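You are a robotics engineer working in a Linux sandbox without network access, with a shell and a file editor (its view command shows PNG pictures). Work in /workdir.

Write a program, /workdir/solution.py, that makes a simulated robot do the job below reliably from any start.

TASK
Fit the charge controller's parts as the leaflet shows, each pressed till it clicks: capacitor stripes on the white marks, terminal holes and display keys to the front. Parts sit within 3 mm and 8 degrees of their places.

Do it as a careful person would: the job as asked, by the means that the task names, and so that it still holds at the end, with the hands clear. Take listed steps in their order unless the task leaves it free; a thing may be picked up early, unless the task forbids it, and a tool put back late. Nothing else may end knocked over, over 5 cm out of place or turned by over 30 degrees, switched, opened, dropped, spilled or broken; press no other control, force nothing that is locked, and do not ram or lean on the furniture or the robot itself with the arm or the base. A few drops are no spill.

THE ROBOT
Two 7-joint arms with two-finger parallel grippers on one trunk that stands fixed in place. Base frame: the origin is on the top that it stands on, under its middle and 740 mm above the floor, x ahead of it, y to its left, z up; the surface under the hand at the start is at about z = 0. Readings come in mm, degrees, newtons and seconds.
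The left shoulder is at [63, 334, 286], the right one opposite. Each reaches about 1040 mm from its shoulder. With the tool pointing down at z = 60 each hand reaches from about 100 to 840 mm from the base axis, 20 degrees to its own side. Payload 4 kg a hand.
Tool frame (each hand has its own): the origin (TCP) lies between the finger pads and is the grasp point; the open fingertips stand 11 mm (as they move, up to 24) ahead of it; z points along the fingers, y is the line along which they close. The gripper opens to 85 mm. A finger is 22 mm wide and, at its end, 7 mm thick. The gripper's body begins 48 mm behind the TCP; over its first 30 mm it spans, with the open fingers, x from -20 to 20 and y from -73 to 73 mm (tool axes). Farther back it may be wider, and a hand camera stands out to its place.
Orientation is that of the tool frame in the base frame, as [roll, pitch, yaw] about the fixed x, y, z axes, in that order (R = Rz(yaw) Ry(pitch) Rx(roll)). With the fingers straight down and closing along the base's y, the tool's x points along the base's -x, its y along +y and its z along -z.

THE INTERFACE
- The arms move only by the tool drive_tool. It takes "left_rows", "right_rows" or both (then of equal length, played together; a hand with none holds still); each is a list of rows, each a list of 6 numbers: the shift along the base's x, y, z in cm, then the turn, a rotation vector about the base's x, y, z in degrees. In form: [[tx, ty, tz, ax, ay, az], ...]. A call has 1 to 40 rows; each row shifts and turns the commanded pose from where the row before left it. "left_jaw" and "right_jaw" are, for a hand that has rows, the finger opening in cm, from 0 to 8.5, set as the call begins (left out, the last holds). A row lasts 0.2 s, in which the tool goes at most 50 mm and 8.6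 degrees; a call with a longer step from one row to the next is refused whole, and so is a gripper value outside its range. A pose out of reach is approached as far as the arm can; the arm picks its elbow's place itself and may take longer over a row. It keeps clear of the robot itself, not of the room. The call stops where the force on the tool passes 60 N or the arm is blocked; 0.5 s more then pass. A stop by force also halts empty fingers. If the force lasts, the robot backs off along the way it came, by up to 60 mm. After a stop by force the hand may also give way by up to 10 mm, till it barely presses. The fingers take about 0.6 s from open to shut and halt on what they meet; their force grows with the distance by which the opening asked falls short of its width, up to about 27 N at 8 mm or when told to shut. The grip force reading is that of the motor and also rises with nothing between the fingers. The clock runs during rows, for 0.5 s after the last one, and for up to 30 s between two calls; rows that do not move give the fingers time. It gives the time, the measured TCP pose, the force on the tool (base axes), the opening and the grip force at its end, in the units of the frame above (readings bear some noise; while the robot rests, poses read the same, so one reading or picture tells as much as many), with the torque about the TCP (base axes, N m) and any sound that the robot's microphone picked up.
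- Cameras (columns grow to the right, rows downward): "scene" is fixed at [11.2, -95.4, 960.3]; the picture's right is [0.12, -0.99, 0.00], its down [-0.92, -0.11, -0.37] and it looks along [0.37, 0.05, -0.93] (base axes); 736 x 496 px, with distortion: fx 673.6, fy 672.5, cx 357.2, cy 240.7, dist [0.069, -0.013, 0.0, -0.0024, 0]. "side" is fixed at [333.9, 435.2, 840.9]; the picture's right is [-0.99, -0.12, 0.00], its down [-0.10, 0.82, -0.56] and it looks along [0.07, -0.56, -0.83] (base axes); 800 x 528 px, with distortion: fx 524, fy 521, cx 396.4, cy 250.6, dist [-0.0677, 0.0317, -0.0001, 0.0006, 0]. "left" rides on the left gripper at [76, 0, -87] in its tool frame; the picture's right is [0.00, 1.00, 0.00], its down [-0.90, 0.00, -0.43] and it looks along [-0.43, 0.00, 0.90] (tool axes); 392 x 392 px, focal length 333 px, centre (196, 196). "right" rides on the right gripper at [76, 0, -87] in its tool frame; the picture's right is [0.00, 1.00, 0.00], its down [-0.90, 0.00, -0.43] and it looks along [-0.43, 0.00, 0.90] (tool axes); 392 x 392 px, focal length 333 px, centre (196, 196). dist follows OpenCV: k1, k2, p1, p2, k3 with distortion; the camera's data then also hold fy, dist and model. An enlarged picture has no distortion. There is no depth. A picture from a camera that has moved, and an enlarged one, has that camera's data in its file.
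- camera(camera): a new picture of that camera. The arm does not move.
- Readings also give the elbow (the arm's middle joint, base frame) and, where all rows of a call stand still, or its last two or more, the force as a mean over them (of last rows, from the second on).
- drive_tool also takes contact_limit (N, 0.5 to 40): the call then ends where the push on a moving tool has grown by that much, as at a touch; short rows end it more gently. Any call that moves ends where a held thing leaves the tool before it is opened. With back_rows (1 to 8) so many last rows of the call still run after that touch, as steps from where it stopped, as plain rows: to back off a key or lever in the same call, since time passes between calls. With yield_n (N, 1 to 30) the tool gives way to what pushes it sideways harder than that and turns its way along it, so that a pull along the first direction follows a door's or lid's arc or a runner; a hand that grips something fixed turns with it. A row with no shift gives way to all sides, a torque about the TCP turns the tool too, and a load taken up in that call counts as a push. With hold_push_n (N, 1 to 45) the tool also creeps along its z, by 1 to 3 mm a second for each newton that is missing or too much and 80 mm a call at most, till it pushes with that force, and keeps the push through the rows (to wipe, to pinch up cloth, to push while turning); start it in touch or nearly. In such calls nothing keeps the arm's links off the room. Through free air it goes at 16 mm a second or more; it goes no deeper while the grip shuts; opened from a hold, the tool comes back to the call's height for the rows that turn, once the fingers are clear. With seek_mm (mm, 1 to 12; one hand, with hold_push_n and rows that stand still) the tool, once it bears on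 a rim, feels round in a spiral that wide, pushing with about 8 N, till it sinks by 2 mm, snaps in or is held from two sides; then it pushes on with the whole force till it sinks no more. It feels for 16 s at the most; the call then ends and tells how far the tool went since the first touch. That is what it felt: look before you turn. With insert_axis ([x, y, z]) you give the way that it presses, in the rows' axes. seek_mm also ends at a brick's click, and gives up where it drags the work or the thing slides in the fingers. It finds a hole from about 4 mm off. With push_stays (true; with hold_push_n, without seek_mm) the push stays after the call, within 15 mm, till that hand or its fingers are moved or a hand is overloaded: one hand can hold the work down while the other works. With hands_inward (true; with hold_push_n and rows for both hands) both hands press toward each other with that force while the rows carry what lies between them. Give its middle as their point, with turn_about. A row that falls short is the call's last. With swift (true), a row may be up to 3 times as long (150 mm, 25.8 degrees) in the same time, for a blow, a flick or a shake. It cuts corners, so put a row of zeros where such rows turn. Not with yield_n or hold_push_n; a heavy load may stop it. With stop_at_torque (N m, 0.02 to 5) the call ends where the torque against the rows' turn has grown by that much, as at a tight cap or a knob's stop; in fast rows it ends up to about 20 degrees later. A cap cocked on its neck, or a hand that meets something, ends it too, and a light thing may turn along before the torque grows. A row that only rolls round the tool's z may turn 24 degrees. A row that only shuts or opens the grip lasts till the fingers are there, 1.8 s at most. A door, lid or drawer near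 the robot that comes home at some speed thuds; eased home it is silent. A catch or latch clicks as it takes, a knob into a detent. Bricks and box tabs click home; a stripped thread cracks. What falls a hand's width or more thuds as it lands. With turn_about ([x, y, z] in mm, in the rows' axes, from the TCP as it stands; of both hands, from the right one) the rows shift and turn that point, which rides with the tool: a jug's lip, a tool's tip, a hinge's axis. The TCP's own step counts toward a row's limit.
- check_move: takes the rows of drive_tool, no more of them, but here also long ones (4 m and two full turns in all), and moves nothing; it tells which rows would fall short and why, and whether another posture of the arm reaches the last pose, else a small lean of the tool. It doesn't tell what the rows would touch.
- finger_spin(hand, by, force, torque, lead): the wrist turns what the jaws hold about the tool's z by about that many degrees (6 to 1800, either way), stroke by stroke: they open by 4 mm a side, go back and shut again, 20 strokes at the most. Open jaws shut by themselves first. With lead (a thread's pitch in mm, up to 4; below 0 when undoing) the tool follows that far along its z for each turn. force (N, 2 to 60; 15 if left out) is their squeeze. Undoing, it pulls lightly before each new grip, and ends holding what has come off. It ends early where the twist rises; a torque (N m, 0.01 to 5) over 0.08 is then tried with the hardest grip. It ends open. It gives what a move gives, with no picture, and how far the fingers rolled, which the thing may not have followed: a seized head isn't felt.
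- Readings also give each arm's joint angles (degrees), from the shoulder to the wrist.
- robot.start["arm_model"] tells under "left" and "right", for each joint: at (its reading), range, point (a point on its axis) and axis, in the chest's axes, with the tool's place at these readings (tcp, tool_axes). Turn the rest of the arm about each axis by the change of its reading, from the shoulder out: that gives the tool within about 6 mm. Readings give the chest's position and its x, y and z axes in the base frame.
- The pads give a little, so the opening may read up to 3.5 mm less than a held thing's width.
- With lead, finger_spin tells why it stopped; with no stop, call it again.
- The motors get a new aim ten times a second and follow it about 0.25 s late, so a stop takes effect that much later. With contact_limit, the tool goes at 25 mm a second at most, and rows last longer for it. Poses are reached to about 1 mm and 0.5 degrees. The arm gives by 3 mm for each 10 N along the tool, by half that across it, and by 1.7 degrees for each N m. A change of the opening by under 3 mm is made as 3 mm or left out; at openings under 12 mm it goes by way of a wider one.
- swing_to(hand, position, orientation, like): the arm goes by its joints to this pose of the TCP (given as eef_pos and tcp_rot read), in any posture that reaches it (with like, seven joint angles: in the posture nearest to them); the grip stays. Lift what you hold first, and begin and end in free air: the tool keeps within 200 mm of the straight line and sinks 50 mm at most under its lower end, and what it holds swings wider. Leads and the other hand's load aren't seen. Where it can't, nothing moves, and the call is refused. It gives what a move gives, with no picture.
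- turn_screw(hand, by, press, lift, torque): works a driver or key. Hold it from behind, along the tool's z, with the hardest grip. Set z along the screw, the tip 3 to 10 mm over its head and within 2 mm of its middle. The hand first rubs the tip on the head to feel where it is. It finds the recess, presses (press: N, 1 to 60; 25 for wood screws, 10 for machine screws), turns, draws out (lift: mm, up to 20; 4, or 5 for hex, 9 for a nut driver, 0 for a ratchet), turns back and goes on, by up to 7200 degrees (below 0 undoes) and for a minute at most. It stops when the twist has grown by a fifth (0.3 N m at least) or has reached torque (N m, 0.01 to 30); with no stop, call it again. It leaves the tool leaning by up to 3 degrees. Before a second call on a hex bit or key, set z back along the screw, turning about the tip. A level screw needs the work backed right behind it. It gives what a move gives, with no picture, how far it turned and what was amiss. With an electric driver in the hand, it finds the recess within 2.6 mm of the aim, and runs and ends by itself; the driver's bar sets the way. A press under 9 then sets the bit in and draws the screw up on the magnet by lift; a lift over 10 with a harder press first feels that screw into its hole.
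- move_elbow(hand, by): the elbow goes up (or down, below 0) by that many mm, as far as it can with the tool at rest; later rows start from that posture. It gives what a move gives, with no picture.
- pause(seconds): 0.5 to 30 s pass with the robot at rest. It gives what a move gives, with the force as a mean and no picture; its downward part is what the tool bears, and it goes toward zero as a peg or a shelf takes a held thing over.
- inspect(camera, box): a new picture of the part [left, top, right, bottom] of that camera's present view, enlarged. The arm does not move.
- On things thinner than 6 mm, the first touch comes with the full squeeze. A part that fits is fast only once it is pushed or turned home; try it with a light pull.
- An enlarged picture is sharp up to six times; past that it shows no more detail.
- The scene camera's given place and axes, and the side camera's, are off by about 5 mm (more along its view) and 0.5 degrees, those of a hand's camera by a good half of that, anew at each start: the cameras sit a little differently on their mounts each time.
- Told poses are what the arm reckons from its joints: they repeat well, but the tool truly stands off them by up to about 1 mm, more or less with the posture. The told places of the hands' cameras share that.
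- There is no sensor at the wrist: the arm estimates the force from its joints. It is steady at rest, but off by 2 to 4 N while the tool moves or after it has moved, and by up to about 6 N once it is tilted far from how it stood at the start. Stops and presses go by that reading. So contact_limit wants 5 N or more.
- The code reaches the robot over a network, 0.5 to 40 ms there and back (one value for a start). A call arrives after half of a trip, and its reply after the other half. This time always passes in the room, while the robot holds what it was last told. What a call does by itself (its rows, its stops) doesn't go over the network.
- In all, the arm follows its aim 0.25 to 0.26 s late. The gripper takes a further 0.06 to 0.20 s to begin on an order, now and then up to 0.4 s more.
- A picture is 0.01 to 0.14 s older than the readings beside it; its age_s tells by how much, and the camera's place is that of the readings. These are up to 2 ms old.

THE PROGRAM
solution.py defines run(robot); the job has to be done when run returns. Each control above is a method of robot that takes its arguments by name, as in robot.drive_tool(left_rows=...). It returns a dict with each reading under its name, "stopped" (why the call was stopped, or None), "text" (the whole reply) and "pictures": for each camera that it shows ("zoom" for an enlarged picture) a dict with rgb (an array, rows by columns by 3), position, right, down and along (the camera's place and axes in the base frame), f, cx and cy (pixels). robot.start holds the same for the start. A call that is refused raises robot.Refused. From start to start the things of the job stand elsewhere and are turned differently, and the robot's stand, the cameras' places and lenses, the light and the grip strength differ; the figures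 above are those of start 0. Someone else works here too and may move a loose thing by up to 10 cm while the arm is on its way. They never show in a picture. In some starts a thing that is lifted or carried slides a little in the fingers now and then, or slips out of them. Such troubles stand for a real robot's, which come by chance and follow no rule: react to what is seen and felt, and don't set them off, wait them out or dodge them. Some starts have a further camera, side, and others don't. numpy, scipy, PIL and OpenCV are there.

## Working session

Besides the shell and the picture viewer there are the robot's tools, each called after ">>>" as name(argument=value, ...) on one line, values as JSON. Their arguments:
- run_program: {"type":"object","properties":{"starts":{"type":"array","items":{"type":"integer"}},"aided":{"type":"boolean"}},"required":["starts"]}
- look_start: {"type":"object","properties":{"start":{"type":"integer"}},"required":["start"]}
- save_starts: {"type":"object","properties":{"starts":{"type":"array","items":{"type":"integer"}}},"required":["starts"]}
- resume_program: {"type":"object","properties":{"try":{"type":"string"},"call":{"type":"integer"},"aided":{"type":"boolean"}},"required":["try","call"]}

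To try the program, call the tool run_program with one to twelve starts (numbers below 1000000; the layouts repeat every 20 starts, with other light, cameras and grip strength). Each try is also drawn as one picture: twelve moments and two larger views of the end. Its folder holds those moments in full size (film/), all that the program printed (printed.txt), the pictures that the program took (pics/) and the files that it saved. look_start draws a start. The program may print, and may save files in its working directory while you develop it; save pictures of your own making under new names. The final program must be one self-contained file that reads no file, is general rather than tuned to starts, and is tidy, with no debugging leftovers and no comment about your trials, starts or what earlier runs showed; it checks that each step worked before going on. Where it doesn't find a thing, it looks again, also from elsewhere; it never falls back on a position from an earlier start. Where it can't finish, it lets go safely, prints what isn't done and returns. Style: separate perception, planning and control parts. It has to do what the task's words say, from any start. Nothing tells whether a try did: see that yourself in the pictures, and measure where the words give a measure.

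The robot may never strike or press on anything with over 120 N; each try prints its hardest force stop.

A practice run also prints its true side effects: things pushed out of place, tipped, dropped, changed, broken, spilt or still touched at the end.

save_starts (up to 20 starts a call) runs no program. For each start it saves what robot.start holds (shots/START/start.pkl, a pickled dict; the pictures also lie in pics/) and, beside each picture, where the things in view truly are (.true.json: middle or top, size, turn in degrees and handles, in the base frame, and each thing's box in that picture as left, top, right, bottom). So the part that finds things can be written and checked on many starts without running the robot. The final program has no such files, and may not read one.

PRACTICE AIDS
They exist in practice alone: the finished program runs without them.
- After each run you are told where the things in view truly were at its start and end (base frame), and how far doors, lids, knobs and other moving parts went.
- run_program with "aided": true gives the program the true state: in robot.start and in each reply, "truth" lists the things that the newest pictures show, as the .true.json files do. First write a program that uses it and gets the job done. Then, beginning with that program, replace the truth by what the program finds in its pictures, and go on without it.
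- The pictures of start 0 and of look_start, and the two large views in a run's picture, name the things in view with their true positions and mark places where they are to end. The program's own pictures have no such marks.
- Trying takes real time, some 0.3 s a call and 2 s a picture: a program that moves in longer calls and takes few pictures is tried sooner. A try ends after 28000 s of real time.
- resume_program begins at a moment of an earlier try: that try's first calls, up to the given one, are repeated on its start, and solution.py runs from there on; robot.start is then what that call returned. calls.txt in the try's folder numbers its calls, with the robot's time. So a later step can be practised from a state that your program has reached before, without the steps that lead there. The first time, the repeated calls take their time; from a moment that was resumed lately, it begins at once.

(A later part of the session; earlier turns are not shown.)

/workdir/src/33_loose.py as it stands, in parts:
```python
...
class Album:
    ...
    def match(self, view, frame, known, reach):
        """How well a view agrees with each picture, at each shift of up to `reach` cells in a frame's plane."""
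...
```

```bash
cd /workdir && awk '/#590 /,/#690 /' runs/033_start154/log.txt | grep -E "^   #[0-9]+ [0-9.]+ r " | awk '{for(i=1;i<=NF;i++) if($i ~ /^E-?[0-9]/) e=$i; printf "%s:z%s,%s ", $1, int($6), e}'; echo; awk '/#590 /,/#610 /' runs/033_start154/log.txt | grep SWING | sed 's/{.head pan.*//;s/F\[[^]]*\]//' | cut -c1-260;  awk '/#590 /,/#683 /' runs/033_start154/log.txt | grep touch | cut -c1-60; grep -l move_elbow *.py src*/*.py | head; python - <<'EOF'
import glob,re,collections
H=collections.Counter(); runs=set()
for f in glob.glob('/workdir/runs/0[23]*_start*/log.txt'):
    if int(f.split('/')[3][:3])<22: continue
    for l in open(f):
        m=re.match(r'   #\d+ [\d.]+ ([lr]) .* E(-?[\d.]+) ',l)
        if m:
            e=abs(float(m[2])); 
            if e>400: H[m[1],int(e//20*20)]+=1
            if m[1]=='r' and e>465: runs.add(f.split('/')[3])
print(sorted(H.items())); print(sorted(runs))
EOF
```

```text
#590:z63,E-258.1 #591:z126,E-300.0 #592:z125,E-244.2 #593:z125,E-244.2 #595:z75,E-207.0 #596:z40,E-164.8 #598:z41,E-166.0 #599:z48,E-175.0 #600:z126,E-258.9 #601:z140,E-285.9 #602:z126,E-292.8 #603:z73,E-300.9 #606:z64,E-308.9 #607:z62,E-310.9 #608:z62,E-314.8 #609:z62,E-314.8 #610:z68,E-301.0 #611:z71,E-338.1 #614:z64,E-377.9 #615:z62,E-378.8 #616:z62,E-382.1 #617:z62,E-382.9 #618:z68,E-371.0 #619:z69,E-462.0 #622:z62,E-457.1 #623:z62,E-457.0 #624:z62,E-456.1 #625:z62,E-458.0 #626:z66,E-460.1 #627:z69,E-429.0 #630:z62,E-420.0 #631:z62,E-419.0 #632:z62,E-418.1 #633:z62,E-416.0 #634:z66,E-422.1 #635:z70,E-425.0 #638:z63,E-412.9 #639:z62,E-413.0 #640:z62,E-411.3 #641:z62,E-411.1 #642:z66,E-418.0 #643:z70,E-424.1 #646:z63,E-415.0 #647:z62,E-414.0 #648:z62,E-411.1 #649:z62,E-411.1 #650:z67,E-418.9 #651:z70,E-423.1 #654:z63,E-410.9 #655:z62,E-410.0 #656:z62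,E-408.1 #657:z62,E-408.8 #658:z66,E-418.0 #659:z71,E-422.1 #662:z63,E-410.0 #663:z62,E-408.0 #664:z62,E-406.0 #665:z62,E-406.0 #666:z67,E-415.0 #667:z69,E-421.1 #670:z63,E-406.9 #671:z60,E-401.0 #672:z60,E-399.9 #673:z60,E-393.0 #674:z67,E-410.1 #675:z70,E-416.9 #678:z62,E-404.9 #679:z62,E-404.9 #680:z62,E-401.9 #681:z62,E-401.2 #682:z122,E-473.2 #683:z154,E-490.9 #684:z161,E-491.0 #685:z168,E-492.0 #686:z174,E-491.9 #687:z180,E-491.8 #688:z184,E-492.1 #689:z191,E-483.0 #690:z205,E-492.0 
   #592 1238.8 r [240.9, -224.6, 125.5] [180.0, 19.9, 92.4]  op 19.2/0.0 E-244.2 SWING to [ 241.3 -224.6  125.9] like [ 51.  17.   0. 133.  18.  47.  27.] got [ 49.  16.  -2. 134.  19.  46.  27.] E[143.1, -244.2, 689.1]  
   #601 1252.5 r [269.4, -183.5, 140.3] [-177.7, 9.2, 2.7]  op 14.4/38.9 E-285.9 SWING to [ 269.5 -183.7  140.9] like [ 29.  14.  -0. 128.  -9.  45. -20.] got [ 29.  14.   2. 128.  -9.  46. -18.] E[151.0, -285.9, 693.9]  
   #602 1256.1 r [295.2, -122.7, 126.1] [179.9, 20.1, -90.2]  op 14.4/38.6 E-292.8 SWING to [ 295.  -122.4  125.9] like [ 25.  15.   0. 137. -44.  27. -75.] got [ 23.  15.   0. 137. -44.  27. -74.] E[160.2, -292.8, 693.0]  
touch [ 0.17 -0.58  4.88 -0.1   0.14  0.03]
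touch [ 0.65  0.63  4.93  0.17 -0.09 -9.91]
touch [-0.02 -1.11  6.25 -0.49 -0.11  9.75]
touch [ 0.12  0.36  5.99 -0.12  0.03  0.24]
touch [-1.08 -0.1   6.2  -0.13 -0.28 -0.28]
touch [1.07 0.04 6.13 0.15 0.22 0.22]
touch [-0.56 -0.29  5.95  0.13  0.11  0.21]
touch [-0.4   0.67  6.2   0.04  0.2  -0.27]
touch [-3.74  0.5   3.91  0.03  0.2   0.23]
touch [ 2.42  0.08  6.29  0.11 -0.11  0.01]
exp2.py
[(('l', 400), 176), (('l', 420), 106), (('l', 440), 14), (('l', 460), 4), (('l', 560), 1), (('l', 580), 1), (('r', 400), 237), (('r', 420), 140), (('r', 440), 31), (('r', 460), 27), (('r', 480), 89)]
['022_start87', '023_start95', '024_start94', '029_start121', '033_start154']
```

```bash
cd /workdir && ls && ls src && wc -l src/*.py solution.py && cat src/50_arm.py
```

```text
V.pkl
a1.py
a2.py
a3.py
a3.txt
a4.py
a5.py
an1.py
ba.py
ba2.py
build.py
c1.py
cals.pkl
d1.py
dbg.py
dev.py
ds.py
e1.py
e10.py
e2.py
e3.py
e4.py
e5.py
e6.py
e7.py
e8.py
e9.py
ed.py
ends.py
exlib.py
exp1.py
exp2.py
exp3.py
exp4.py
exp5.py
final.py
inj.py
inj2.py
inj3.py
inj4.py
k1.py
k2.py
keep_013.py
keep_026.py
keep_028.py
lf.py
log.txt
loose.pkl
m1.py
mock.py
o1.py
pics
pose_020_start69.pkl
pose_020_start73.pkl
poses016.pkl
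poses127.pkl
q1.py
q2.py
q3.py
q4.py
q5.py
q6.py
q7.py
q8.py
q9.py
r1.py
r2.py
r3.py
r4.py
r5.py
r6.py
r7.py
r8.py
refrows.pkl
runs
sheet.py
shots
show.py
sm.py
solution.py
src
src_017
src_019
src_020
src_022
src_024
src_025
src_028
src_032
st.py
start0
stripes.pkl
t1.py
t10.py
t11.py
t12.py
t13.py
t14.py
t15.py
t16.py
t17.py
t18.py
t19.py
t2.py
t20.py
t21.py
t22.py
t23.py
t3.py
t4.py
t5.py
t6.py
t7.py
t8.py
t9.py
t_ref.py
tr.py
tr2.py
u1.py
u10.py
u11.py
u2.py
u3.py
u4.py
u5.py
u6.py
u7.py
u8.py
u9.py
unused.py
w1.py
w2.py
w3.py
w4.py
w5.py
w6.py
w7.py
w8.py
x1.py
x2.py
x3.py
x4.out
x4.py
x4b.out
x5.py
x6.py
x7.py
x8.py
x9.py
y1.py
y10.py
y11.py
y12.py
y13.py
y14.py
y2.py
y3.py
y4.py
y5.py
y6.py
y7.py
y8.py
y9.sh
z1.py
z10.py
z11.py
z12.py
z2.py
z3.py
z4.py
z5.py
z6.py
z7.py
z8.py
z9.py
00_head.py
10_geometry.py
20_models.py
30_perception.py
31_edges.py
32_search.py
33_calib.py
33_ground.py
33_loose.py
34_bench.py
40_plan.py
41_kin.py
42_grasp.py
50_arm.py
60_job.py
    17 src/00_head.py
   265 src/10_geometry.py
   213 src/20_models.py
    58 src/30_perception.py
   140 src/31_edges.py
    64 src/32_search.py
    23 src/33_calib.py
    45 src/33_ground.py
   182 src/33_loose.py
   169 src/34_bench.py
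    92 src/40_plan.py
   127 src/41_kin.py
   405 src/42_grasp.py
   192 src/50_arm.py
   346 src/60_job.py
  2292 solution.py
  4630 total

# ==========================================================================
# Control
# ==========================================================================

class Setback(Exception):
    """A step didn't work."""


class Unreachable(Setback):
    """An arm can't get to a pose."""


class Lost(Exception):
    """A part can't be fitted."""


class Arm:
    """One arm with its gripper and its camera.

    The tool's told position is steadily a little off the one that its
    camera's place implies. All poses here are those of the camera.
    """

    def __init__(self, robot, side):
        self.robot, self.side, self.reply = robot, side, robot.start
        self.lens = robot.start["pictures"][side]
        self.kinematics = Kinematics(robot.start["arm_model"][side], np.array(robot.start["chest position"]))
        self.correction, self.datum, self.clicked = np.eye(4), 0.0, False
        self.load, self.held, self.width = None, np.eye(4), 0.0
        self.pose = self.aim = View(self.lens).tool
        self.bias = self.pose[:3, 3] - self.reading("eef_pos")

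    def reading(self, name):
        return np.array(self.reply[f"{self.side}_{name}"], float)

    @property
    def opening(self):
        return float(self.reading("opening"))

    def fingers(self):
        return gripper_shape(self.opening), self.pose

    def height_over(self, site):
        """How far the load stands over a site."""
        return (self.pose @ self.held)[2, 3] - site.pose[2, 3]

    def adjust(self, correction, datum):
        """Takes on how its camera truly sits, and by how much its heights read too low."""
        self.correction, self.datum, self.bias = correction, datum, self.bias + datum * UP
        self.pose, self.aim = shift(z=datum) @ self.pose, shift(z=datum) @ self.aim

    def take(self, reply):
        """Notes what a move reports. Tells whether it ran to its end."""
        self.reply = reply
        self.pose = shift(*self.reading("eef_pos") + self.bias)
        self.pose[:3, :3] = Rotation.from_euler("xyz", self.reading("tcp_rot"), degrees=True).as_matrix()
        self.clicked |= any(sound in str(reply.get("heard")) for sound in ("snap", "click"))
        if self.load and self.opening < 0.4 * self.width:
            self.load.lose(self.pose[:3, 3] * (1, 1, 0))
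            self.load, self.aim = None, self.pose
            raise Setback("it slipped out of the fingers")
        return not reply["stopped"]

    def drive(self, rows, jaw=None, **options):
        options[f"{self.side}_rows"] = [[float(value) for value in row] for row in rows]
        if jaw is not None:
            options[f"{self.side}_jaw"] = float(np.clip(jaw, 0, 85)) / 10
        return self.take(self.robot.drive_tool(**options))

    def move(self, *targets, jaw=None, step=40.0, rest=2, **options):
        """Goes straight through the targets. Tells whether it got to the last one."""
        poses = [self.aim]
        for target in targets:
            poses += path(poses[-1], target, step)
        rows = [np.r_[(b[:3, 3] - a[:3, 3]) / 10, rotation_vector(b @ inverse(a))] for a, b in zip(poses, poses[1:])]
        rows += [np.zeros(6)] * rest
        ended = all(self.drive(rows[first:first + 40], jaw, **options) for first in range(0, len(rows), 40))
        return self.arrive(targets[-1], ended)

    def arrive(self, target, ended):
        miss = offset(self.pose, target)
        there = ended and length(miss[:3]) < 3.0 and length(miss[3:]) < 1.5
        self.aim = target if there else self.pose
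        return there

    def swing(self, target, angles):
        """Goes by the joints to a pose, in the posture nearest to these angles. Tells whether the arm would."""
        if not self.kinematics.stays_in(self.reading("joint angles"), angles):
            note("OUTSIDE", self.reading("joint angles"), angles)
            return False
        turns = Rotation.from_matrix(target[:3, :3]).as_euler("xyz", degrees=True)
        try:
            reply = self.robot.swing_to(hand=self.side, position=(target[:3, 3] - self.bias).tolist(),
                                        orientation=turns.tolist(), like=angles.tolist())
        except self.robot.Refused:
            note("REFUSED", self.reading("joint angles"), angles)
            return False
        self.arrive(target, self.take(reply))
        if reply["stopped"]:
            self.kinematics.barred.append(angles)
            raise Setback("the arm was stopped on its way")
        return True

    def rise(self, height):
        """Goes straight up. Where the robot itself is in the way, it edges outward and tries again."""
        for _ in range(4):
            if self.aim[2, 3] < height - 3:
                self.move(raised(self.aim, height), rest=1)
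            if self.pose[2, 3] > TRAVEL_HEIGHT - 15:
                return
            self.move(shift(x=25) @ self.aim, step=5, contact_limit=10)
        raise Setback("the arm was stopped on its way up")

    def cross(self, target, goal):
        """Swings to a pose and posture, in stages or by way of open air if need be. Tells whether it got there."""
        for _ in range(8):
            now = self.reading("joint angles")
            stages = int(np.sqrt(self.kinematics.bulge(now, goal))) + 1
            if stages == 1 and self.swing(target, goal):
                return True
            if not any(self.swing(*point) for point in self.kinematics.waypoints(now, goal, 1 / max(stages, 2))):
                clear = np.clip(target[:3, 3] + 100 * UP, *OPEN_AIR)
                self.move(shift(*unit(clear - self.aim[:3, 3]) * 60) @ self.aim, contact_limit=15)
        return False

    def travel(self, target, *later):
        """Goes up, and across to over the target, in a posture that also suits the poses that come later.

        A wide swing is made high up, over everything on the bench.
        """
        above = raised(target, TRAVEL_HEIGHT)
        for _ in range(2):
            _, goal = self.kinematics.posture(above, *later)
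            if goal is None:
                break
            self.rise(TRAVEL_HEIGHT)
            if self.kinematics.bulge(self.reading("joint angles"), goal) > 2.5:
                self.rise(SAFE_HEIGHT)
                self.cross(*self.kinematics.aloft(goal))
            if self.cross(above, goal):
                return
            self.kinematics.barred.append(goal)
        raise Unreachable("the arm finds no way there")

    def push(self, force, *targets):
        """Presses straight down with that force, and meanwhile passes over the targets."""
        steps = np.diff([pose[:2, 3] for pose in (self.pose, *targets)], axis=0) / 10
        rows = [(x, y, 0, 0, 0, 0) for x, y in steps] + [np.zeros(6)] * 4
        self.drive(rows, hold_push_n=force, insert_axis=[0, 0, -1])
        self.aim = self.pose

    def set_jaw(self, opening):
        self.drive([np.zeros(6)] * 3, opening)

    def release(self):
        """Lets go of the load and draws back."""
        self.load = None
        self.set_jaw(self.opening + 5)
        self.move(shift(z=25) @ self.aim, step=10, rest=0)

    def peer(self, tool, *zoom):
        """Takes a picture from a pose, with empty fingers well apart."""
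        self.travel(tool)
        if not self.load and self.opening < 80:
            self.set_jaw(85)
        return self.look(*zoom)

    def tour(self, tools, *zoom):
        """Pictures from those of the poses that the arm gets to."""
        views = []
        for tool in tools:
            with suppress(Unreachable):
                views.append(self.peer(tool, *zoom))
        return views

    def look(self, point=None, radius=None):
        """A picture of the hand's camera; with a point, enlarged to the ball of that radius round it."""
        if point is None:
            reply = self.robot.camera(camera=self.side)
        else:
            size, focal = self.lens["rgb"].shape[0], self.lens["f"]
            local = carry(inverse(self.pose @ CAMERA_MOUNT @ self.correction), point)
            half = int(np.clip(radius * focal / local[2], size / 12 + 1, size / 2))
            middle = np.clip(local[:2] / local[2] * focal + (self.lens["cx"], self.lens["cy"]), half, size - half)
            left, top = (int(value) - half for value in middle)
            reply = self.robot.inspect(camera=self.side, box=[left, top, left + 2 * half, top + 2 * half])
        picture, = reply["pictures"].values()
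        view = View(picture, self.correction, self.datum)
        self.bias += 0.25 * (view.tool[:3, 3] - self.reading("eef_pos") - self.bias)
        self.pose = view.tool
        return view
```

```bash
cd /workdir && cat src/60_job.py
```

```text
class Job:
    """The steps of the work, each checked before the next."""

    STEPS = 45

    def __init__(self, robot):
        self.robot, self.bench = robot, Bench()
        self.arms = {side: Arm(robot, side) for side in REST}
        self.reach = {side: arm.kinematics for side, arm in self.arms.items()}

    def use(self, side, *places):
        """The arm of that side, once the other is out of its way to these places."""
        arm = self.arms[side]
        other, = (each for each in self.arms.values() if each is not arm)
        clear = [RAISED] if any(is_foreign(arm.kinematics, place) for place in places) else [REST, RAISED]
        if all(length(offset(other.pose, poses[other.side])[:3]) > 10 for poses in clear):
            other.travel(clear[0][other.side])
        return arm

    def around(self, arm, *but):
        """What an arm's camera may have in view, leaving out some things."""
        load = [(arm.load.kind.shape, arm.pose @ arm.held)] if arm.load and arm.load not in but else []
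        return self.bench.things(*but) + [arm.fingers()] + load

    # Looking

    def survey(self):
        """Finds the board and the trays, and how the hands' cameras sit."""
        bench, board = self.bench, self.bench.board
        view = View(self.robot.start["pictures"]["scene"])
        bench.ground.record(view)
        for fixture in (board, *bench.trays):
            middle, headings = REGIONS[fixture.name]
            _, fixture.pose = locate(view, bench.contents(fixture), middle, 200, headings)
        self.sight(self.use(board.side), board, REGIONS[board.name][1])
        for tray in bench.trays:
            arm = self.use(tray.side)
            self.align(arm)
            self.sight(arm, tray, REGIONS[tray.name][1])

    def align(self, arm):
        """Finds how an arm's camera sits, and with it the board's exact pose."""
        board = self.bench.board
        for _ in range(3):
            middle = board.pose[:3, 3]
            views = [arm.peer(looking_at(middle, *look), middle, 125) for look in CALIBRATION_LOOKS]
            for view in views:
                self.bench.ground.record(view)
            correction, seen, support = calibrate(views, board.pose)
            note("cal", arm.side, offset(np.eye(4), correction), seen[:3, 3], heading(seen), support)
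            if support > 0.5:
                arm.adjust(correction, BOARD_HEIGHT - seen[2, 3])
                board.pose = shift(z=arm.datum) @ seen
                return
            self.sight(arm, board)
        raise Setback("the board is not to be seen clearly")

    def sight(self, arm, fixture, headings=None):
        """Looks for a fixture where it was last seen, and failing that from other places."""
        region = REGIONS[fixture.name][0]
        headings = heading(fixture.pose) + span(37.5, 7.5) if headings is None else headings
        middles = [np.r_[fixture.pose[:2, 3], region[2]], *(np.add(region, step) for step in SEARCH_STEPS)]
        for middle in middles:
            for _ in range(2):
                view = arm.peer(overview(middle, arm.kinematics))
                self.bench.ground.record(view)
                fit = find_fixture(view, self.bench.contents(fixture), middle, 130, headings)
                note("fixture", fixture.name, offset(fixture.pose, fit.pose), fit.support)
                centred = length((fit.pose[:3, 3] - middle)[:2]) < 35
                if centred and fit.support > 0.33:
                    fixture.pose = fit.pose
                    return
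                if centred or fit.support < 0.25:
                    break
                middle = np.r_[fit.pose[:2, 3], region[2]]
        raise Setback(f"the {fixture.name} is not to be seen")

    def sight_close(self, arm, fixture):
        """Refines a fixture's pose from just over it. Tells whether it is still there."""
        fit = find_again(arm.look(), fixture, self.around(arm, fixture))
        note("close", fixture.name, offset(fixture.pose, fit.pose), fit.support)
        if fit.support > 0.45:
            fixture.pose = fit.pose
        return fit.support > 0.45

    def sight_load(self, arm):
        """Finds where the part now sits between the fingers."""
        kind = arm.load.kind
        note("CUR", arm.held)
        view = arm.look(kind.middle(arm.pose @ arm.held), 30)
        fit = find_held(view, kind, arm.held, self.around(arm, arm.load))
        note("hand", offset(view.tool @ arm.held, fit.pose), fit.support)
        if fit.support < 0.3:
            raise Setback("it has turned in the fingers")
        arm.held = inverse(view.tool) @ fit.pose

    def examine(self, part, album, point, least):
        """Looks at a point from several sides. Tells whether the part lies there, and if so notes its pose."""
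        arm, bench, relief = self.use(side_of(point)), self.bench, Relief(self.bench)
        views = arm.tour(viewpoints(point, relief, arm.kinematics, 4), point, 48)
        if len(views) > 1:
            credit, pose = find_loose(views, album, point, bench.things(), bench.sites_for(part))
            if credit > least:
                part.settle(relief.rested(part.kind, pose))
        return part.pose is not None

    def scan(self, album, last, near, far):
        """The places where a part may lie, from pictures round its last known place and then of all the bench."""
        tried = []
        for middle, angles, count in hunting_order(last, near, far):
            arm = self.use(side_of(middle))
            for view in arm.tour([overview(middle, arm.kinematics, angles)]):
                self.bench.ground.record(view)
                points, relief = sightings(view, album, self.bench, arm.fingers(), last), Relief(self.bench)
                for point in [point for point in points if relief.heights(point) < TALL][:count]:
                    note("sighting", point)
                    if all(length((point - other)[:2]) > 10 for other in tried):
                        tried.append(point)
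                        yield point

    def hunt(self, part):
        """Seeks a part, beginning with the site at which it was lost. The board and the trays may have moved too."""
        bench, album = self.bench, Album(part.kind)
        sites = [site for site in bench.sites_for(part) if length((site.pose[:3, 3] - part.last)[:2]) < 10]
        for tray in sorted(bench.trays, key=lambda each: each.side == side_of(part.last)):
            self.sight(self.use(tray.side), tray)
        self.sight(self.use(side_of(part.last)), bench.board)
        for least, near, far in HUNTS:
            points = chain((part.kind.middle(site.pose) for site in sites[:1]), self.scan(album, part.last, near, far))
            if any(self.examine(part, album, point, least) for point in points):
                return
        raise Lost("it is nowhere to be seen")

    def review(self):
        """Looks at each fitted part again. One that isn't seen home in its seat is to be sought."""
        board = self.bench.board
        arm = self.use(board.side)
        arm.peer(looking_at(board.pose[:3, 3], *REVIEW_LOOK))
        if not self.sight_close(arm, board):
            self.sight(arm, board)
            arm.peer(looking_at(board.pose[:3, 3], *REVIEW_LOOK))
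        for part in self.bench.parts:
            middle = part.kind.middle(part.pose)
            fit = find_proud(arm.look(middle, 35), part.kind, part.pose, self.around(arm, part))
            note("review", part.kind.name, offset(part.pose, fit.pose), fit.support)
            if fit.support < 0.35 or length(offset(part.pose, fit.pose)[:3]) > 2.5:
                part.lose(middle)

    # Handling

    def pick(self, arm, part, plan):
        """Takes a part up, and notes how it sits between the fingers. To lay it down again, any hold will do."""
        kind, grasp, expected, rise = part.kind, plan.grasp, part.pose, 0.2 if part.site else 0.6
        tool = expected @ grasp.tool
        arm.travel(before(tool), tool)
        arm.move(before(tool), jaw=plan.opening)
        part.lose(kind.middle(expected))
        views = [arm.look(kind.middle(expected), 35)]
        fit = find_near(views, kind, expected, self.around(arm), 6)
        note("above", offset(expected, fit.pose), fit.support)
        if fit.support < 0.3 or length(offset(expected, fit.pose)[:3]) > 5:
            raise Setback("it is not in its place")
        tool = fit.pose @ grasp.tool
        part.misses += (grasp.held,)
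        if not (arm.move(shift(z=35) @ tool, contact_limit=15) and arm.move(tool, step=5, contact_limit=8)):
            raise Setback("the fingers met something")
        views.append(arm.look(kind.middle(fit.pose), 28))
        near = find_near(views[1:], kind, fit.pose, self.around(arm), 1.6)
        pose = find_near(views, kind, fit.pose, self.around(arm), 0, rise).pose
        note("at", offset(fit.pose, pose), near.support)
        if near.support < 0.35 * fit.support:
            raise Setback("it is not between the fingers")
        arm.set_jaw(0)
        anyhow = plan.site is None and arm.opening > 0.8 and Relief(self.bench).admits(tool, 0, plan.opening)
        if abs(arm.opening - grasp.width) > grasp.slack and not anyhow:
            arm.set_jaw(plan.opening)
            raise Setback("the fingers did not get hold of it")
        arm.load, arm.held, arm.width = part, squeezed(kind, inverse(views[-1].tool) @ pose), arm.opening
        part.clicked = False
        arm.move(shift(z=kind.lead + 4) @ arm.aim, step=4, rest=0)
        part.misses = ()

    def feel(self, arm, site, tool):
        """Lowers the held part onto a site and stirs it there. Tells whether it has gone in."""
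        kind = arm.load.kind
        arm.move(shift(z=kind.lead + 2.5) @ tool, step=5)
        arm.move(shift(z=-3) @ tool, step=2, rest=0, contact_limit=6)
        note("touch", offset(site.pose, arm.pose @ arm.held))
        loop = [beside(tool, *step) for step in STIR]
        for force, targets in ((10, ()), (11, loop), (16, loop)):
            if arm.clicked or arm.height_over(site) < kind.entered:
                return True
            if force < 15 or kind.stiff or arm.height_over(site) < kind.lead - 1:
                arm.push(force, *targets)
                note("rim", force, arm.height_over(site))
        return arm.clicked or arm.height_over(site) < kind.entered

    def enter(self, arm, site):
        """Brings the held part to a seat or a slot, and tries there in several ways. Tells whether it has gone in."""
        self.use(arm.side, site.pose[:3, 3])
        arm.clicked, previous = False, np.inf
        for roll, step in Planner(self.bench, arm.load, self.reach).feelers(arm.side, site, arm.held, arm.width):
            tool = site.pose @ turn(z=roll) @ inverse(arm.held)
            over = shift(z=arm.load.kind.lead + 10) @ tool
            if previous < np.inf:
                arm.move(raised(arm.aim, over[2, 3]), step=5, rest=0)
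            if abs(roll - previous) > 25:
                arm.travel(tool, tool)
            arm.move(over)
            if self.sight_close(arm, site.fixture):
                self.sight_load(arm)
                note("feeler", roll, step)
                if self.feel(arm, site, beside(site.pose @ turn(z=roll) @ inverse(arm.held), *step)):
                    return True
                previous = roll
            else:
                self.sight(arm, site.fixture)
                previous = np.inf
        return False

    def insert(self, arm, sites):
        """Sets the held part in the first site that takes it. In its seat it is pressed till it clicks."""
        part = arm.load
        part.site = next((site for site in sites if self.enter(arm, site)), None)
        if part.site is None:
            raise Setback("it does not go in")
        for force in (15, 19, 23, 26) if part.seated else (8,):
            if not arm.clicked and arm.height_over(part.site) > -1.5:
                arm.push(force)
                note("push", force, arm.height_over(part.site), arm.clicked)
        part.clicked = arm.clicked and part.seated
        arm.release()

    def lay(self, arm, goal):
        """Lays the held part down on the table, and opens wide in case it has lodged between the knuckles.

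        It may roll or tip, so it is to be sought there.
        """
        part, tool = arm.load, goal @ inverse(arm.held)
        arm.travel(tool, tool)
        if arm.move(shift(z=15) @ tool, contact_limit=15):
            arm.move(shift(z=-4) @ tool, step=2, rest=0, contact_limit=5)
        note("laid", (arm.pose @ arm.held)[2, 3] - goal[2, 3])
        part.lose(part.kind.middle(goal))
        arm.release()
        if Relief(self.bench).admits(arm.pose, arm.opening, 85):
            arm.set_jaw(85)

    def press(self, part):
        """Presses on the top of a part that stands in its seat, till it clicks."""
        kind, seat = part.kind, part.site
        plan = Planner(self.bench, part, self.reach).press()
        if plan is None:
            raise Setback("there is no room to press on it")
        arm, tool = self.use(plan[0]), plan[1]
        arm.travel(before(tool), tool)
        arm.move(before(tool), jaw=0)
        planned = seat.pose
        self.sight_close(arm, seat.fixture)
        tool = seat.pose @ inverse(planned) @ tool
        fit = find_proud(arm.look(kind.middle(seat.pose), 35), kind, seat.pose, self.around(arm, part))
        note("seated", offset(seat.pose, fit.pose), fit.support)
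        if fit.support < 0.4:
            part.lose(kind.middle(seat.pose))
            raise Setback("it does not stand in its seat")
        arm.clicked = False
        arm.move(shift(z=kind.lead + 4) @ tool)
        arm.move(shift(z=-3) @ tool, step=2, rest=0, contact_limit=6)
        for force in (15, 22, 29, 36):
            if not arm.clicked:
                arm.push(force)
                note("push", force, arm.pose[2, 3] - tool[2, 3], arm.clicked)
        part.clicked = arm.clicked
        arm.move(shift(z=25) @ arm.aim, step=10)

    def empty_hands(self):
        for arm in self.arms.values():
            if arm.load:
                planner = Planner(self.bench, arm.load, self.reach)
                self.lay(arm, planner.riddance(arm.side, arm.pose, arm.held, arm.width))

    # The order of the work

    def advance(self, part):
        """Takes the next step towards fitting a part."""
        self.empty_hands()
        if part.pose is None:
            return self.hunt(part)
        if part.seated:
            return self.press(part)
        planner = Planner(self.bench, part, self.reach)
        plan = planner.next_move()
        if plan is None:
            part.misses = ()
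            part.lose(part.kind.middle(part.pose))
            raise Setback("there is no way to take it up")
        arm = self.use(plan.side, part.pose[:3, 3], plan.goal[:3, 3])
        note("plan", plan.site and plan.site.fixture.name, arm.side, 180 - lean(part.pose @ plan.grasp.tool), 180 - lean(plan.goal @ inverse(plan.grasp.held)), plan.grasp.width, plan.opening, plan.goal[:3, 3])
        self.pick(arm, part, plan)
        if plan.site:
            self.insert(arm, planner.sites(plan))
        else:
            self.lay(arm, plan.goal)

    def fit(self, part):
        note("=====", part.kind.name)
        for _ in range(self.STEPS):
            try:
                self.advance(part)
            except Setback as setback:
                note("TROUBLE", setback)
                print(f"{part.kind.name}: {setback}")
            if part.fitted:
                return
        raise Lost("it could not be fitted")

    def work(self):
        self.survey()
        for _ in range(3):
            for part in self.bench.parts:
                if not part.fitted:
                    self.fit(part)
            self.review()
            if all(part.fitted for part in self.bench.parts):
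                return

    def withdraw(self):
        """Lets go of anything held and takes both hands clear."""
        with suppress(Setback):
            self.empty_hands()
        for arm in sorted(self.arms.values(), key=lambda each: each.pose[2, 3]):
            with suppress(Setback):
                arm.travel(REST[arm.side])


def run(robot):
    job = Job(robot)
    try:
        job.work()
    except (Setback, Lost) as trouble:
        print(f"Stopped: {trouble}.")
    job.withdraw()
    left = [part.kind.name for part in job.bench.parts if not part.fitted]
    print(f"Not fitted: {', '.join(left)}." if left else "All parts are fitted.")
```

```bash
cd /workdir && cat src/41_kin.py src/40_plan.py dbg.py exp2.py
```

```text
def bends(matrix):
    """The two sets of turns about z, y and z that make up a rotation."""
    bend = np.degrees(np.arccos(np.clip(matrix[2, 2], -1, 1)))
    first = np.degrees(np.arctan2(matrix[1, 2], matrix[0, 2]))
    last = heading(inverse(turn(z=first) @ turn(y=bend)) @ matrix)
    return np.array([first, bend, last]), wrapped(np.array([first + 180, -bend, last + 180]))


class Kinematics:
    """An arm's joints: where they put the tool, and which posture suits a pose of the tool.

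    Postures to which the robot has found no way are barred.
    """

    MARGINS = np.array([30, 15, 30, 2.5, 30, 10, 20])
    SHOULDER_ROOM = 168.0

    def __init__(self, model, chest):
        self.angles, self.ranges = np.array(model["at"]), np.array(model["range"])
        self.points, self.axes = np.array(model["point"]) + chest, np.array(model["axis"])
        self.tool = shift(*np.array(model["tcp"]) + chest)
        self.tool[:3, :3] = np.array(model["tool_axes"]).T
        links = self.links(np.zeros(7))
        joints = [carry(links[i], self.points[i]) for i in (1, 3, 5)] + [self.pose(np.zeros(7))[:3, 3]]
        self.shoulder, (self.upper, self.fore, self.hand) = joints[0], length(np.diff(joints, axis=0))
        self.senses = np.array([np.sign((link[:3, :3] @ axis).sum()) for link, axis in zip(links, self.axes)])
        self.barred = []

    def links(self, angles):
        links = [np.eye(4)]
        for point, axis, change in zip(self.points, self.axes, angles - self.angles):
            links.append(links[-1] @ shift(*point) @ turn(*axis * change) @ shift(*-point))
        return links

    def pose(self, angles):
        return self.links(angles)[7] @ self.tool

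    def outboard(self, elbow, wrist, tool):
        """How far the arm stands out over the bench's far edge or its sides, where walls may be."""
        hand = carry(tool, [CAMERA_MOUNT[:3, 3], (0, 55, -50), (0, -55, -50), (0, 0, 0)])
        radii = np.array([75, 60, 40, 20, 20, 25])
        return (np.abs(np.r_[[elbow, wrist], hand][:, :2]) + radii[:, None] - BENCH_EDGES).max()

    def stays_in(self, start, end):
        """Whether the arm keeps over the bench as the joints go from one posture to the other."""
        excess = []
        for share in np.linspace(0, 1, 9):
            links = self.links(start + (end - start) * share)
            excess.append(self.outboard(*(carry(links[i], self.points[i]) for i in (3, 5)), links[7] @ self.tool))
        return max(excess) < max(excess[0], 0.0) + 8

    def is_cramped(self, elbow, wrist, tool):
        """Whether the arm would come too near the trunk or its own shoulder, or reach too far across the trunk."""
        hand = carry(tool, [CAMERA_MOUNT[:3, 3] * 0.5, CAMERA_MOUNT[:3, 3], (0, 0, 0), (0, 0, -100)])
        ahead, out = (np.array([elbow, wrist, hand[0]])[:, :2] * (1, np.sign(self.shoulder[1]))).T
        return (out[0] < 15 or out[1] < -240 or ((ahead[1:] < (140, 130)) & (out[1:] < 200)).any() or
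                length(hand - self.shoulder).min() < self.SHOULDER_ROOM)

    def solve(self, tool, swivel):
        """The strain and the joint angles for a tool pose, the elbow turned by `swivel` from its highest place."""
        wrist = carry(tool, (0, 0, -self.hand))
        reach, way = length(wrist - self.shoulder), unit(wrist - self.shoulder)
        along = (reach ** 2 + self.upper ** 2 - self.fore ** 2) / (2 * reach)
        if reach > self.upper + self.fore - 8 or along >= self.upper:
            return np.inf, None
        hinge = turn(*way * swivel)[:3, :3] @ unit(np.cross(UP, way))
        upper = (way * along + np.cross(way, hinge) * np.sqrt(self.upper ** 2 - along ** 2)) / self.upper
        elbow = self.shoulder + upper * self.upper
        outboard = self.outboard(elbow, wrist, tool)
        if outboard > 0 or self.is_cramped(elbow, wrist, tool):
            return np.inf, None
        frame = np.eye(4)
        frame[:3, :3] = np.c_[np.cross(hinge, upper), hinge, upper]
        fold = np.degrees(np.arccos(np.clip(upper @ unit(wrist - elbow), -1, 1)))
        first = min(bends(frame), key=lambda a: abs(a[0]) + abs(a[2]))
        last = min(bends(inverse(frame @ turn(y=fold)) @ tool @ turn(z=180)), key=lambda a: abs(a[0]) + 90 * (a[1] < 0))
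        angles = np.r_[first, fold, last] * self.senses
        if (np.abs(angles - self.ranges.mean(axis=1)) > np.ptp(self.ranges, axis=1) / 2 - self.MARGINS).any():
            return np.inf, None
        if any(np.abs(angles - other).max() < 10 for other in self.barred):
            return np.inf, None
        strain = (swivel / 25) ** 2 + ((angles[[2, 4, 6]] / (90, 90, 120)) ** 2).sum()
        return strain + (max(outboard + 30, 0) / 10) ** 2, angles

    def posture(self, *tools):
        """The least strain with which the arm takes all these poses, and its joint angles for the first."""
        best = np.inf, None
        for swivel in sorted(span(45, 15), key=abs):
            if (swivel / 25) ** 2 < best[0] and self.solve(tools[-1], swivel)[0] < best[0]:
                strains, angles = zip(*(self.solve(tool, swivel) for tool in tools))
                if max(strains) < best[0]:
                    best = max(strains), angles[0]
        return best

    def bulge(self, start, end):
        """How far the tool leaves the straight line as the joints go from one posture to the other; 1 is harmless."""
        places = np.array([self.pose(start + (end - start) * share)[:3, 3] for share in np.linspace(0, 1, 9)])
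        gone = (places - places[0])[:, :2]
        along = np.clip(gone @ gone[-1] / max(gone[-1] @ gone[-1], 1.0), 0, 1)
        aside = length(gone - np.outer(along, gone[-1])).max()
        dip = min(places[0, 2], places[-1, 2]) - places[:, 2].min()
        return max(aside / 35, dip / 15)

    def aloft(self, angles):
        """The pose and the joint angles at which the arm, bent like that, is lifted well up from its shoulder."""
        for lift in range(0, 41, 5):
            lifted = angles - lift * self.senses * np.eye(7)[1]
            if self.pose(lifted)[2, 3] > SAFE_HEIGHT - 20:
                break
        return self.pose(lifted), lifted

    def waypoints(self, start, end, share):
        """Poses with their joint angles, that share of the way: on the straight line, and where the joints lead.

        The farther a pose lies off the line, the higher it is, for tall things may stand there.
        """
        angles = start + (end - start) * share
        swung = self.pose(angles)
        place = raised(self.pose(start) * (1 - share) + self.pose(end) * share, TRAVEL_HEIGHT + 15)[:3, 3]
        straight = shift(*place - swung[:3, 3]) @ swung
        _, posture = self.posture(straight)
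        if posture is not None and length(posture - angles) < min(0.6 * length(start - angles), 90):
            yield straight, posture
        yield raised(swung, min(place[2] + length((swung[:3, 3] - place)[:2]), SAFE_HEIGHT)), angles



# ==========================================================================
# Planning
# ==========================================================================

def tool_pose(position, angle, pitch=0.0):
    """Fingers down, the tool's x (the camera's side) towards `angle`. At a pitch of 25 the camera looks plumb down."""
    return shift(*position) @ turn(z=angle) @ turn(x=180) @ turn(y=pitch)


def looking_at(point, distance, angle, pitch=0.0):
    """The tool's pose at which its camera has `point` in the middle of the picture."""
    camera = tool_pose((0, 0, 0), angle, pitch) @ CAMERA_MOUNT
    return tool_pose(np.asarray(point) - carry(camera, (0, 0, distance)), angle, pitch)


def path(start, end, step):
    """Poses along the straight way from one to the other."""
    way = offset(start, end)
    count = int(np.ceil(max(length(way[:3]) / step, length(way[3:]) / 8.0, 1)))
    return [start @ nudge(way * part / count) for part in range(1, count + 1)]


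def raised(pose, height):
    """The pose, lifted to that height if it is lower."""
    return shift(z=max(height - pose[2, 3], 0.0)) @ pose


REST = {"left": tool_pose((300, 320, 220), 270), "right": tool_pose((300, -350, 220), 270)}
RAISED = {"left": tool_pose((412, 329, 660), 360, 40), "right": tool_pose((412, -329, 660), 360, 40)}
CALIBRATION_LOOKS = ((260, 270, 25), (210, 270, -5), (240, 360, 10), (210, 450, 0), (260, 450, 25))
REVIEW_LOOK = (240, 270, 0)
TRAVEL_HEIGHT, SAFE_HEIGHT = 125.0, 340.0
PITCHES = range(-30, 71, 5)

# Two corners of the space over the bench's middle, into which the tool withdraws when it finds no other way.
OPEN_AIR = (250, -330, 0), (430, 330, 760)

# No lost part is sought on or against a strange thing that may stand this high, such as the leaflet.
TALL = 100.0

# Where on the bench each fixture is sought, at which headings, and the steps from there to further viewpoints.
REGIONS = {"board": ((330, -50, BOARD_HEIGHT), np.arange(-150, -29, 7.5)),
           "left tray": ((330, 190, TRAY_HEIGHT), np.arange(-180, 1, 7.5)),
           "right tray": ((330, -290, TRAY_HEIGHT), np.arange(-180, 1, 7.5))}
SEARCH_STEPS = ((0, 0, 0), (100, 0, 0), (-100, 0, 0), (0, 90, 0), (0, -90, 0))

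# The rounds of the search for a lost part: how credible a find must be, and how many sightings are followed up near
# its last known place and in each picture of the rest of the bench.
HUNTS = ((0.7, 3, 2), (0.58, 12, 5))

# Where a part that meets a rim is tried, across and along the line on which the fingers close.
FEELERS = ((0, 0), (1.1, 0), (-1.1, 0), (0, 0.7), (0, -0.7), (2.2, 0), (-2.2, 0))

# The small loop in which it is stirred there, under a light push.
STIR = [(0.6 * np.cos(angle), 0.4 * np.sin(angle)) for angle in np.radians(np.arange(0, 721, 60))] + [(0, 0)]


def beside(tool, across, along):
    """A pose of the tool, shifted level across and along the line on which the fingers close."""
    return shift(*np.cross(tool[:3, 1], UP) * across + tool[:3, 1] * along) @ tool


def hunting_order(last, near, far):
    """Where to look for a lost part, at which headings of the hand, and how many sightings to follow up there."""
    places = sorted((np.array([x, y, 0.0]) for x in (190, 340, 500) for y in (210, -50, -310)),
                    key=lambda place: length(place - last))
    for middles, count in (([last], near), (places, far)):
        for middle, angles in product(middles, ((270, 315), (405, 450))):
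            yield middle, angles, count


def side_of(place):
    return "left" if place[1] > -60 else "right"


def overview(point, arm, angles=(270, 315, 360, 405, 450)):
    """A pose from which an arm's camera looks down on the point and a good way round it."""
    poses = [looking_at(point, 340, angle, pitch) for pitch in (20, 5) for angle in angles]
    return min(poses, key=lambda pose: arm.posture(pose)[0] + 0.3 * lean(pose))


def squeezed(kind, held):
    """A part's pose in the tool's frame once the pads have centred it and laid it flat."""
    middle, line = kind.middle(held), held[1, :3]
    if kind.round and abs(line[2]) < 0.72:
        face = unit(line * (1, 1, 0))
    else:
        face = np.sign(line) * (np.abs(line) == np.abs(line).max())
    swing = np.cross(held[:3, :3] @ unit(face), (0, 1, 0))
    flatten = turn(*unit(swing) * np.degrees(np.arcsin(length(swing))))
    return shift(*middle * (1, 0, 1)) @ flatten @ shift(*-middle) @ held


import pickle, sys
np.set_printoptions(precision=2,suppress=True,linewidth=200)
LOG=open('log.txt','w'); CALLS=[0]; NOTES=[]
HELD=[None]; LAST=[None]
def note(*a):
    if a[0] in('REF','CUR'): HELD[0]=a[1]; a=a[:1]
    s=' '.join(f'{x:.2f}' if isinstance(x,float) else str(x) for x in a); LOG.write(s+'\n'); LOG.flush(); NOTES.append(s)
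class Spy:
    def __init__(s,robot): s.r=robot; s.start=robot.start; s.Refused=robot.Refused
    def __getattr__(s,name):
        f=getattr(s.r,name)
        def g(**o):
            r=f(**o); CALLS[0]+=1; LAST[0]=r.get('truth')
            if name in('drive_tool','swing_to'):
                h=o.get('hand') or ('left' if 'left_rows' in o else 'right')
                ex={k:v for k,v in r.items() if not k.startswith(('left','right','chest','stopped')) and k not in('text','pictures','truth','clock','arm_model')}
                opt={k:v for k,v in o.items() if 'rows' not in k and k!='insert_axis'} if name=='drive_tool' else f"SWING to {np.round(o['position'],1)} like {np.round(o['like'])} got {np.round(r[h+'_joint angles'])} E{r[h+'_elbow']}"
                ex={k:v for k,v in ex.items() if 'so far' not in k}
                if any('leant' in k for k in ex): print(CALLS[0],ex)
                LOG.write(f"   #{CALLS[0]} {r['clock']} {h[0]} {r[h+'_eef_pos']} {r[h+'_tcp_rot']} F{r[h+'_force']} op {r[h+'_opening']}/{r[h+'_gripper_force']} E{r[h+'_elbow'][1]} {opt or ''} {(r['stopped'] or '')[:110]} {ex or ''}\n")
            elif r.get('pictures'):
                p=dict(list(r['pictures'].values())[0]); p['rgb']=cv2.imencode('.png',np.asarray(p['rgb'],np.uint8))[1].tobytes()
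                arm=JOB[0].arms.get(o.get('camera')) if JOB else None
                p['position']=np.array(p['position'])+(arm.datum if arm else 0)*UP
                m=dict(picture=p,camera=o.get('camera'),correction=arm.correction if arm else np.eye(4),opening=arm.opening if arm else 0,state=state() if JOB else None,truth=r.get('truth'),held=HELD[0])
                pickle.dump(m,open(f'v{CALLS[0]:03d}.pkl','wb'))
                LOG.write(f"   #{CALLS[0]} {name} {o.get('camera')}"+(f" aim-cam {offset(View(list(r["pictures"].values())[0],datum=arm.datum).tool,arm.pose)} bias {arm.bias}" if arm else '')+'\n')
            LOG.flush()
            return r
        return g
JOB=[]
def state():
    j=JOB[0]; b=j.bench
    return dict(order=1,board=b.board.pose,trays=[t.pose for t in b.trays],parts=[(p.site and ([b.board,*b.trays].index(p.site.fixture),p.site.place),p.loose,p.clicked) for p in b.parts],bare=np.packbits(b.ground.bare),load={s:a.load and b.parts.index(a.load) for s,a in j.arms.items()},arms={s:(a.correction,a.bias.copy(),a.pose) for s,a in j.arms.items()})
_init=Job.__init__
def init(self,robot): _init(self,robot); JOB[:]=[self]
Job.__init__=init
_run=run
def run(robot):
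    _run(Spy(robot))
    print('clicked',sum(p.fitted for p in JOB[0].bench.parts),'rim',sum(n.startswith('rim') for n in NOTES),'calls',CALLS[0],'refused',sum(n.startswith('REFUSED') for n in NOTES))

def run(robot):
    np.set_printoptions(precision=0,suppress=True,linewidth=200)
    R,L=Arm(robot,'right'),Arm(robot,'left')
    def show(a,w,ok=''): print(w,ok,a.pose[:3,3],'J',a.reading('joint angles'),'E',a.reading('elbow'),'F',a.reading('force'),a.reply['stopped'] or '',[k for k in a.reply if 'leant' in k])
    L.move(tool_pose((300,320,220),270)); show(L,'L rest')
    show(R,'start')
    R.move(tool_pose((250,-330,330),270)); show(R,'high')
    R.reply=robot.move_elbow(hand='right',by=200); show(R,'elbow up'); print(R.reply['text'][:300].split('\n')[0])
    for p,a,t in(((336,-60,130),270,0),((336,-60,130),360,0),((336,-60,130),450,0),((336,-90,170),450,25),((300,-350,220),270,0),((230,-330,150),270,30),((230,-330,80),270,35),((295,-140,120),270,35),((295,-140,120),450,35),((230,-330,80),500,20),((400,-300,100),270,0),((336,-60,130),270,0),((300,-350,220),270,0)):
        ok=R.move(tool_pose(p,a,t)); show(R,(p,a,t),ok)
    for rows in([[0,0,-15,0,0,0],[-10,0,0,0,0,0],[10,0,0,0,0,0]],[[0,0,-10,0,0,0]],[[0,50,0,0,0,0],[0,20,0,0,0,0]]):
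        r=robot.check_move(right_rows=rows); print({k:v for k,v in r.items() if k!='pictures'})
```

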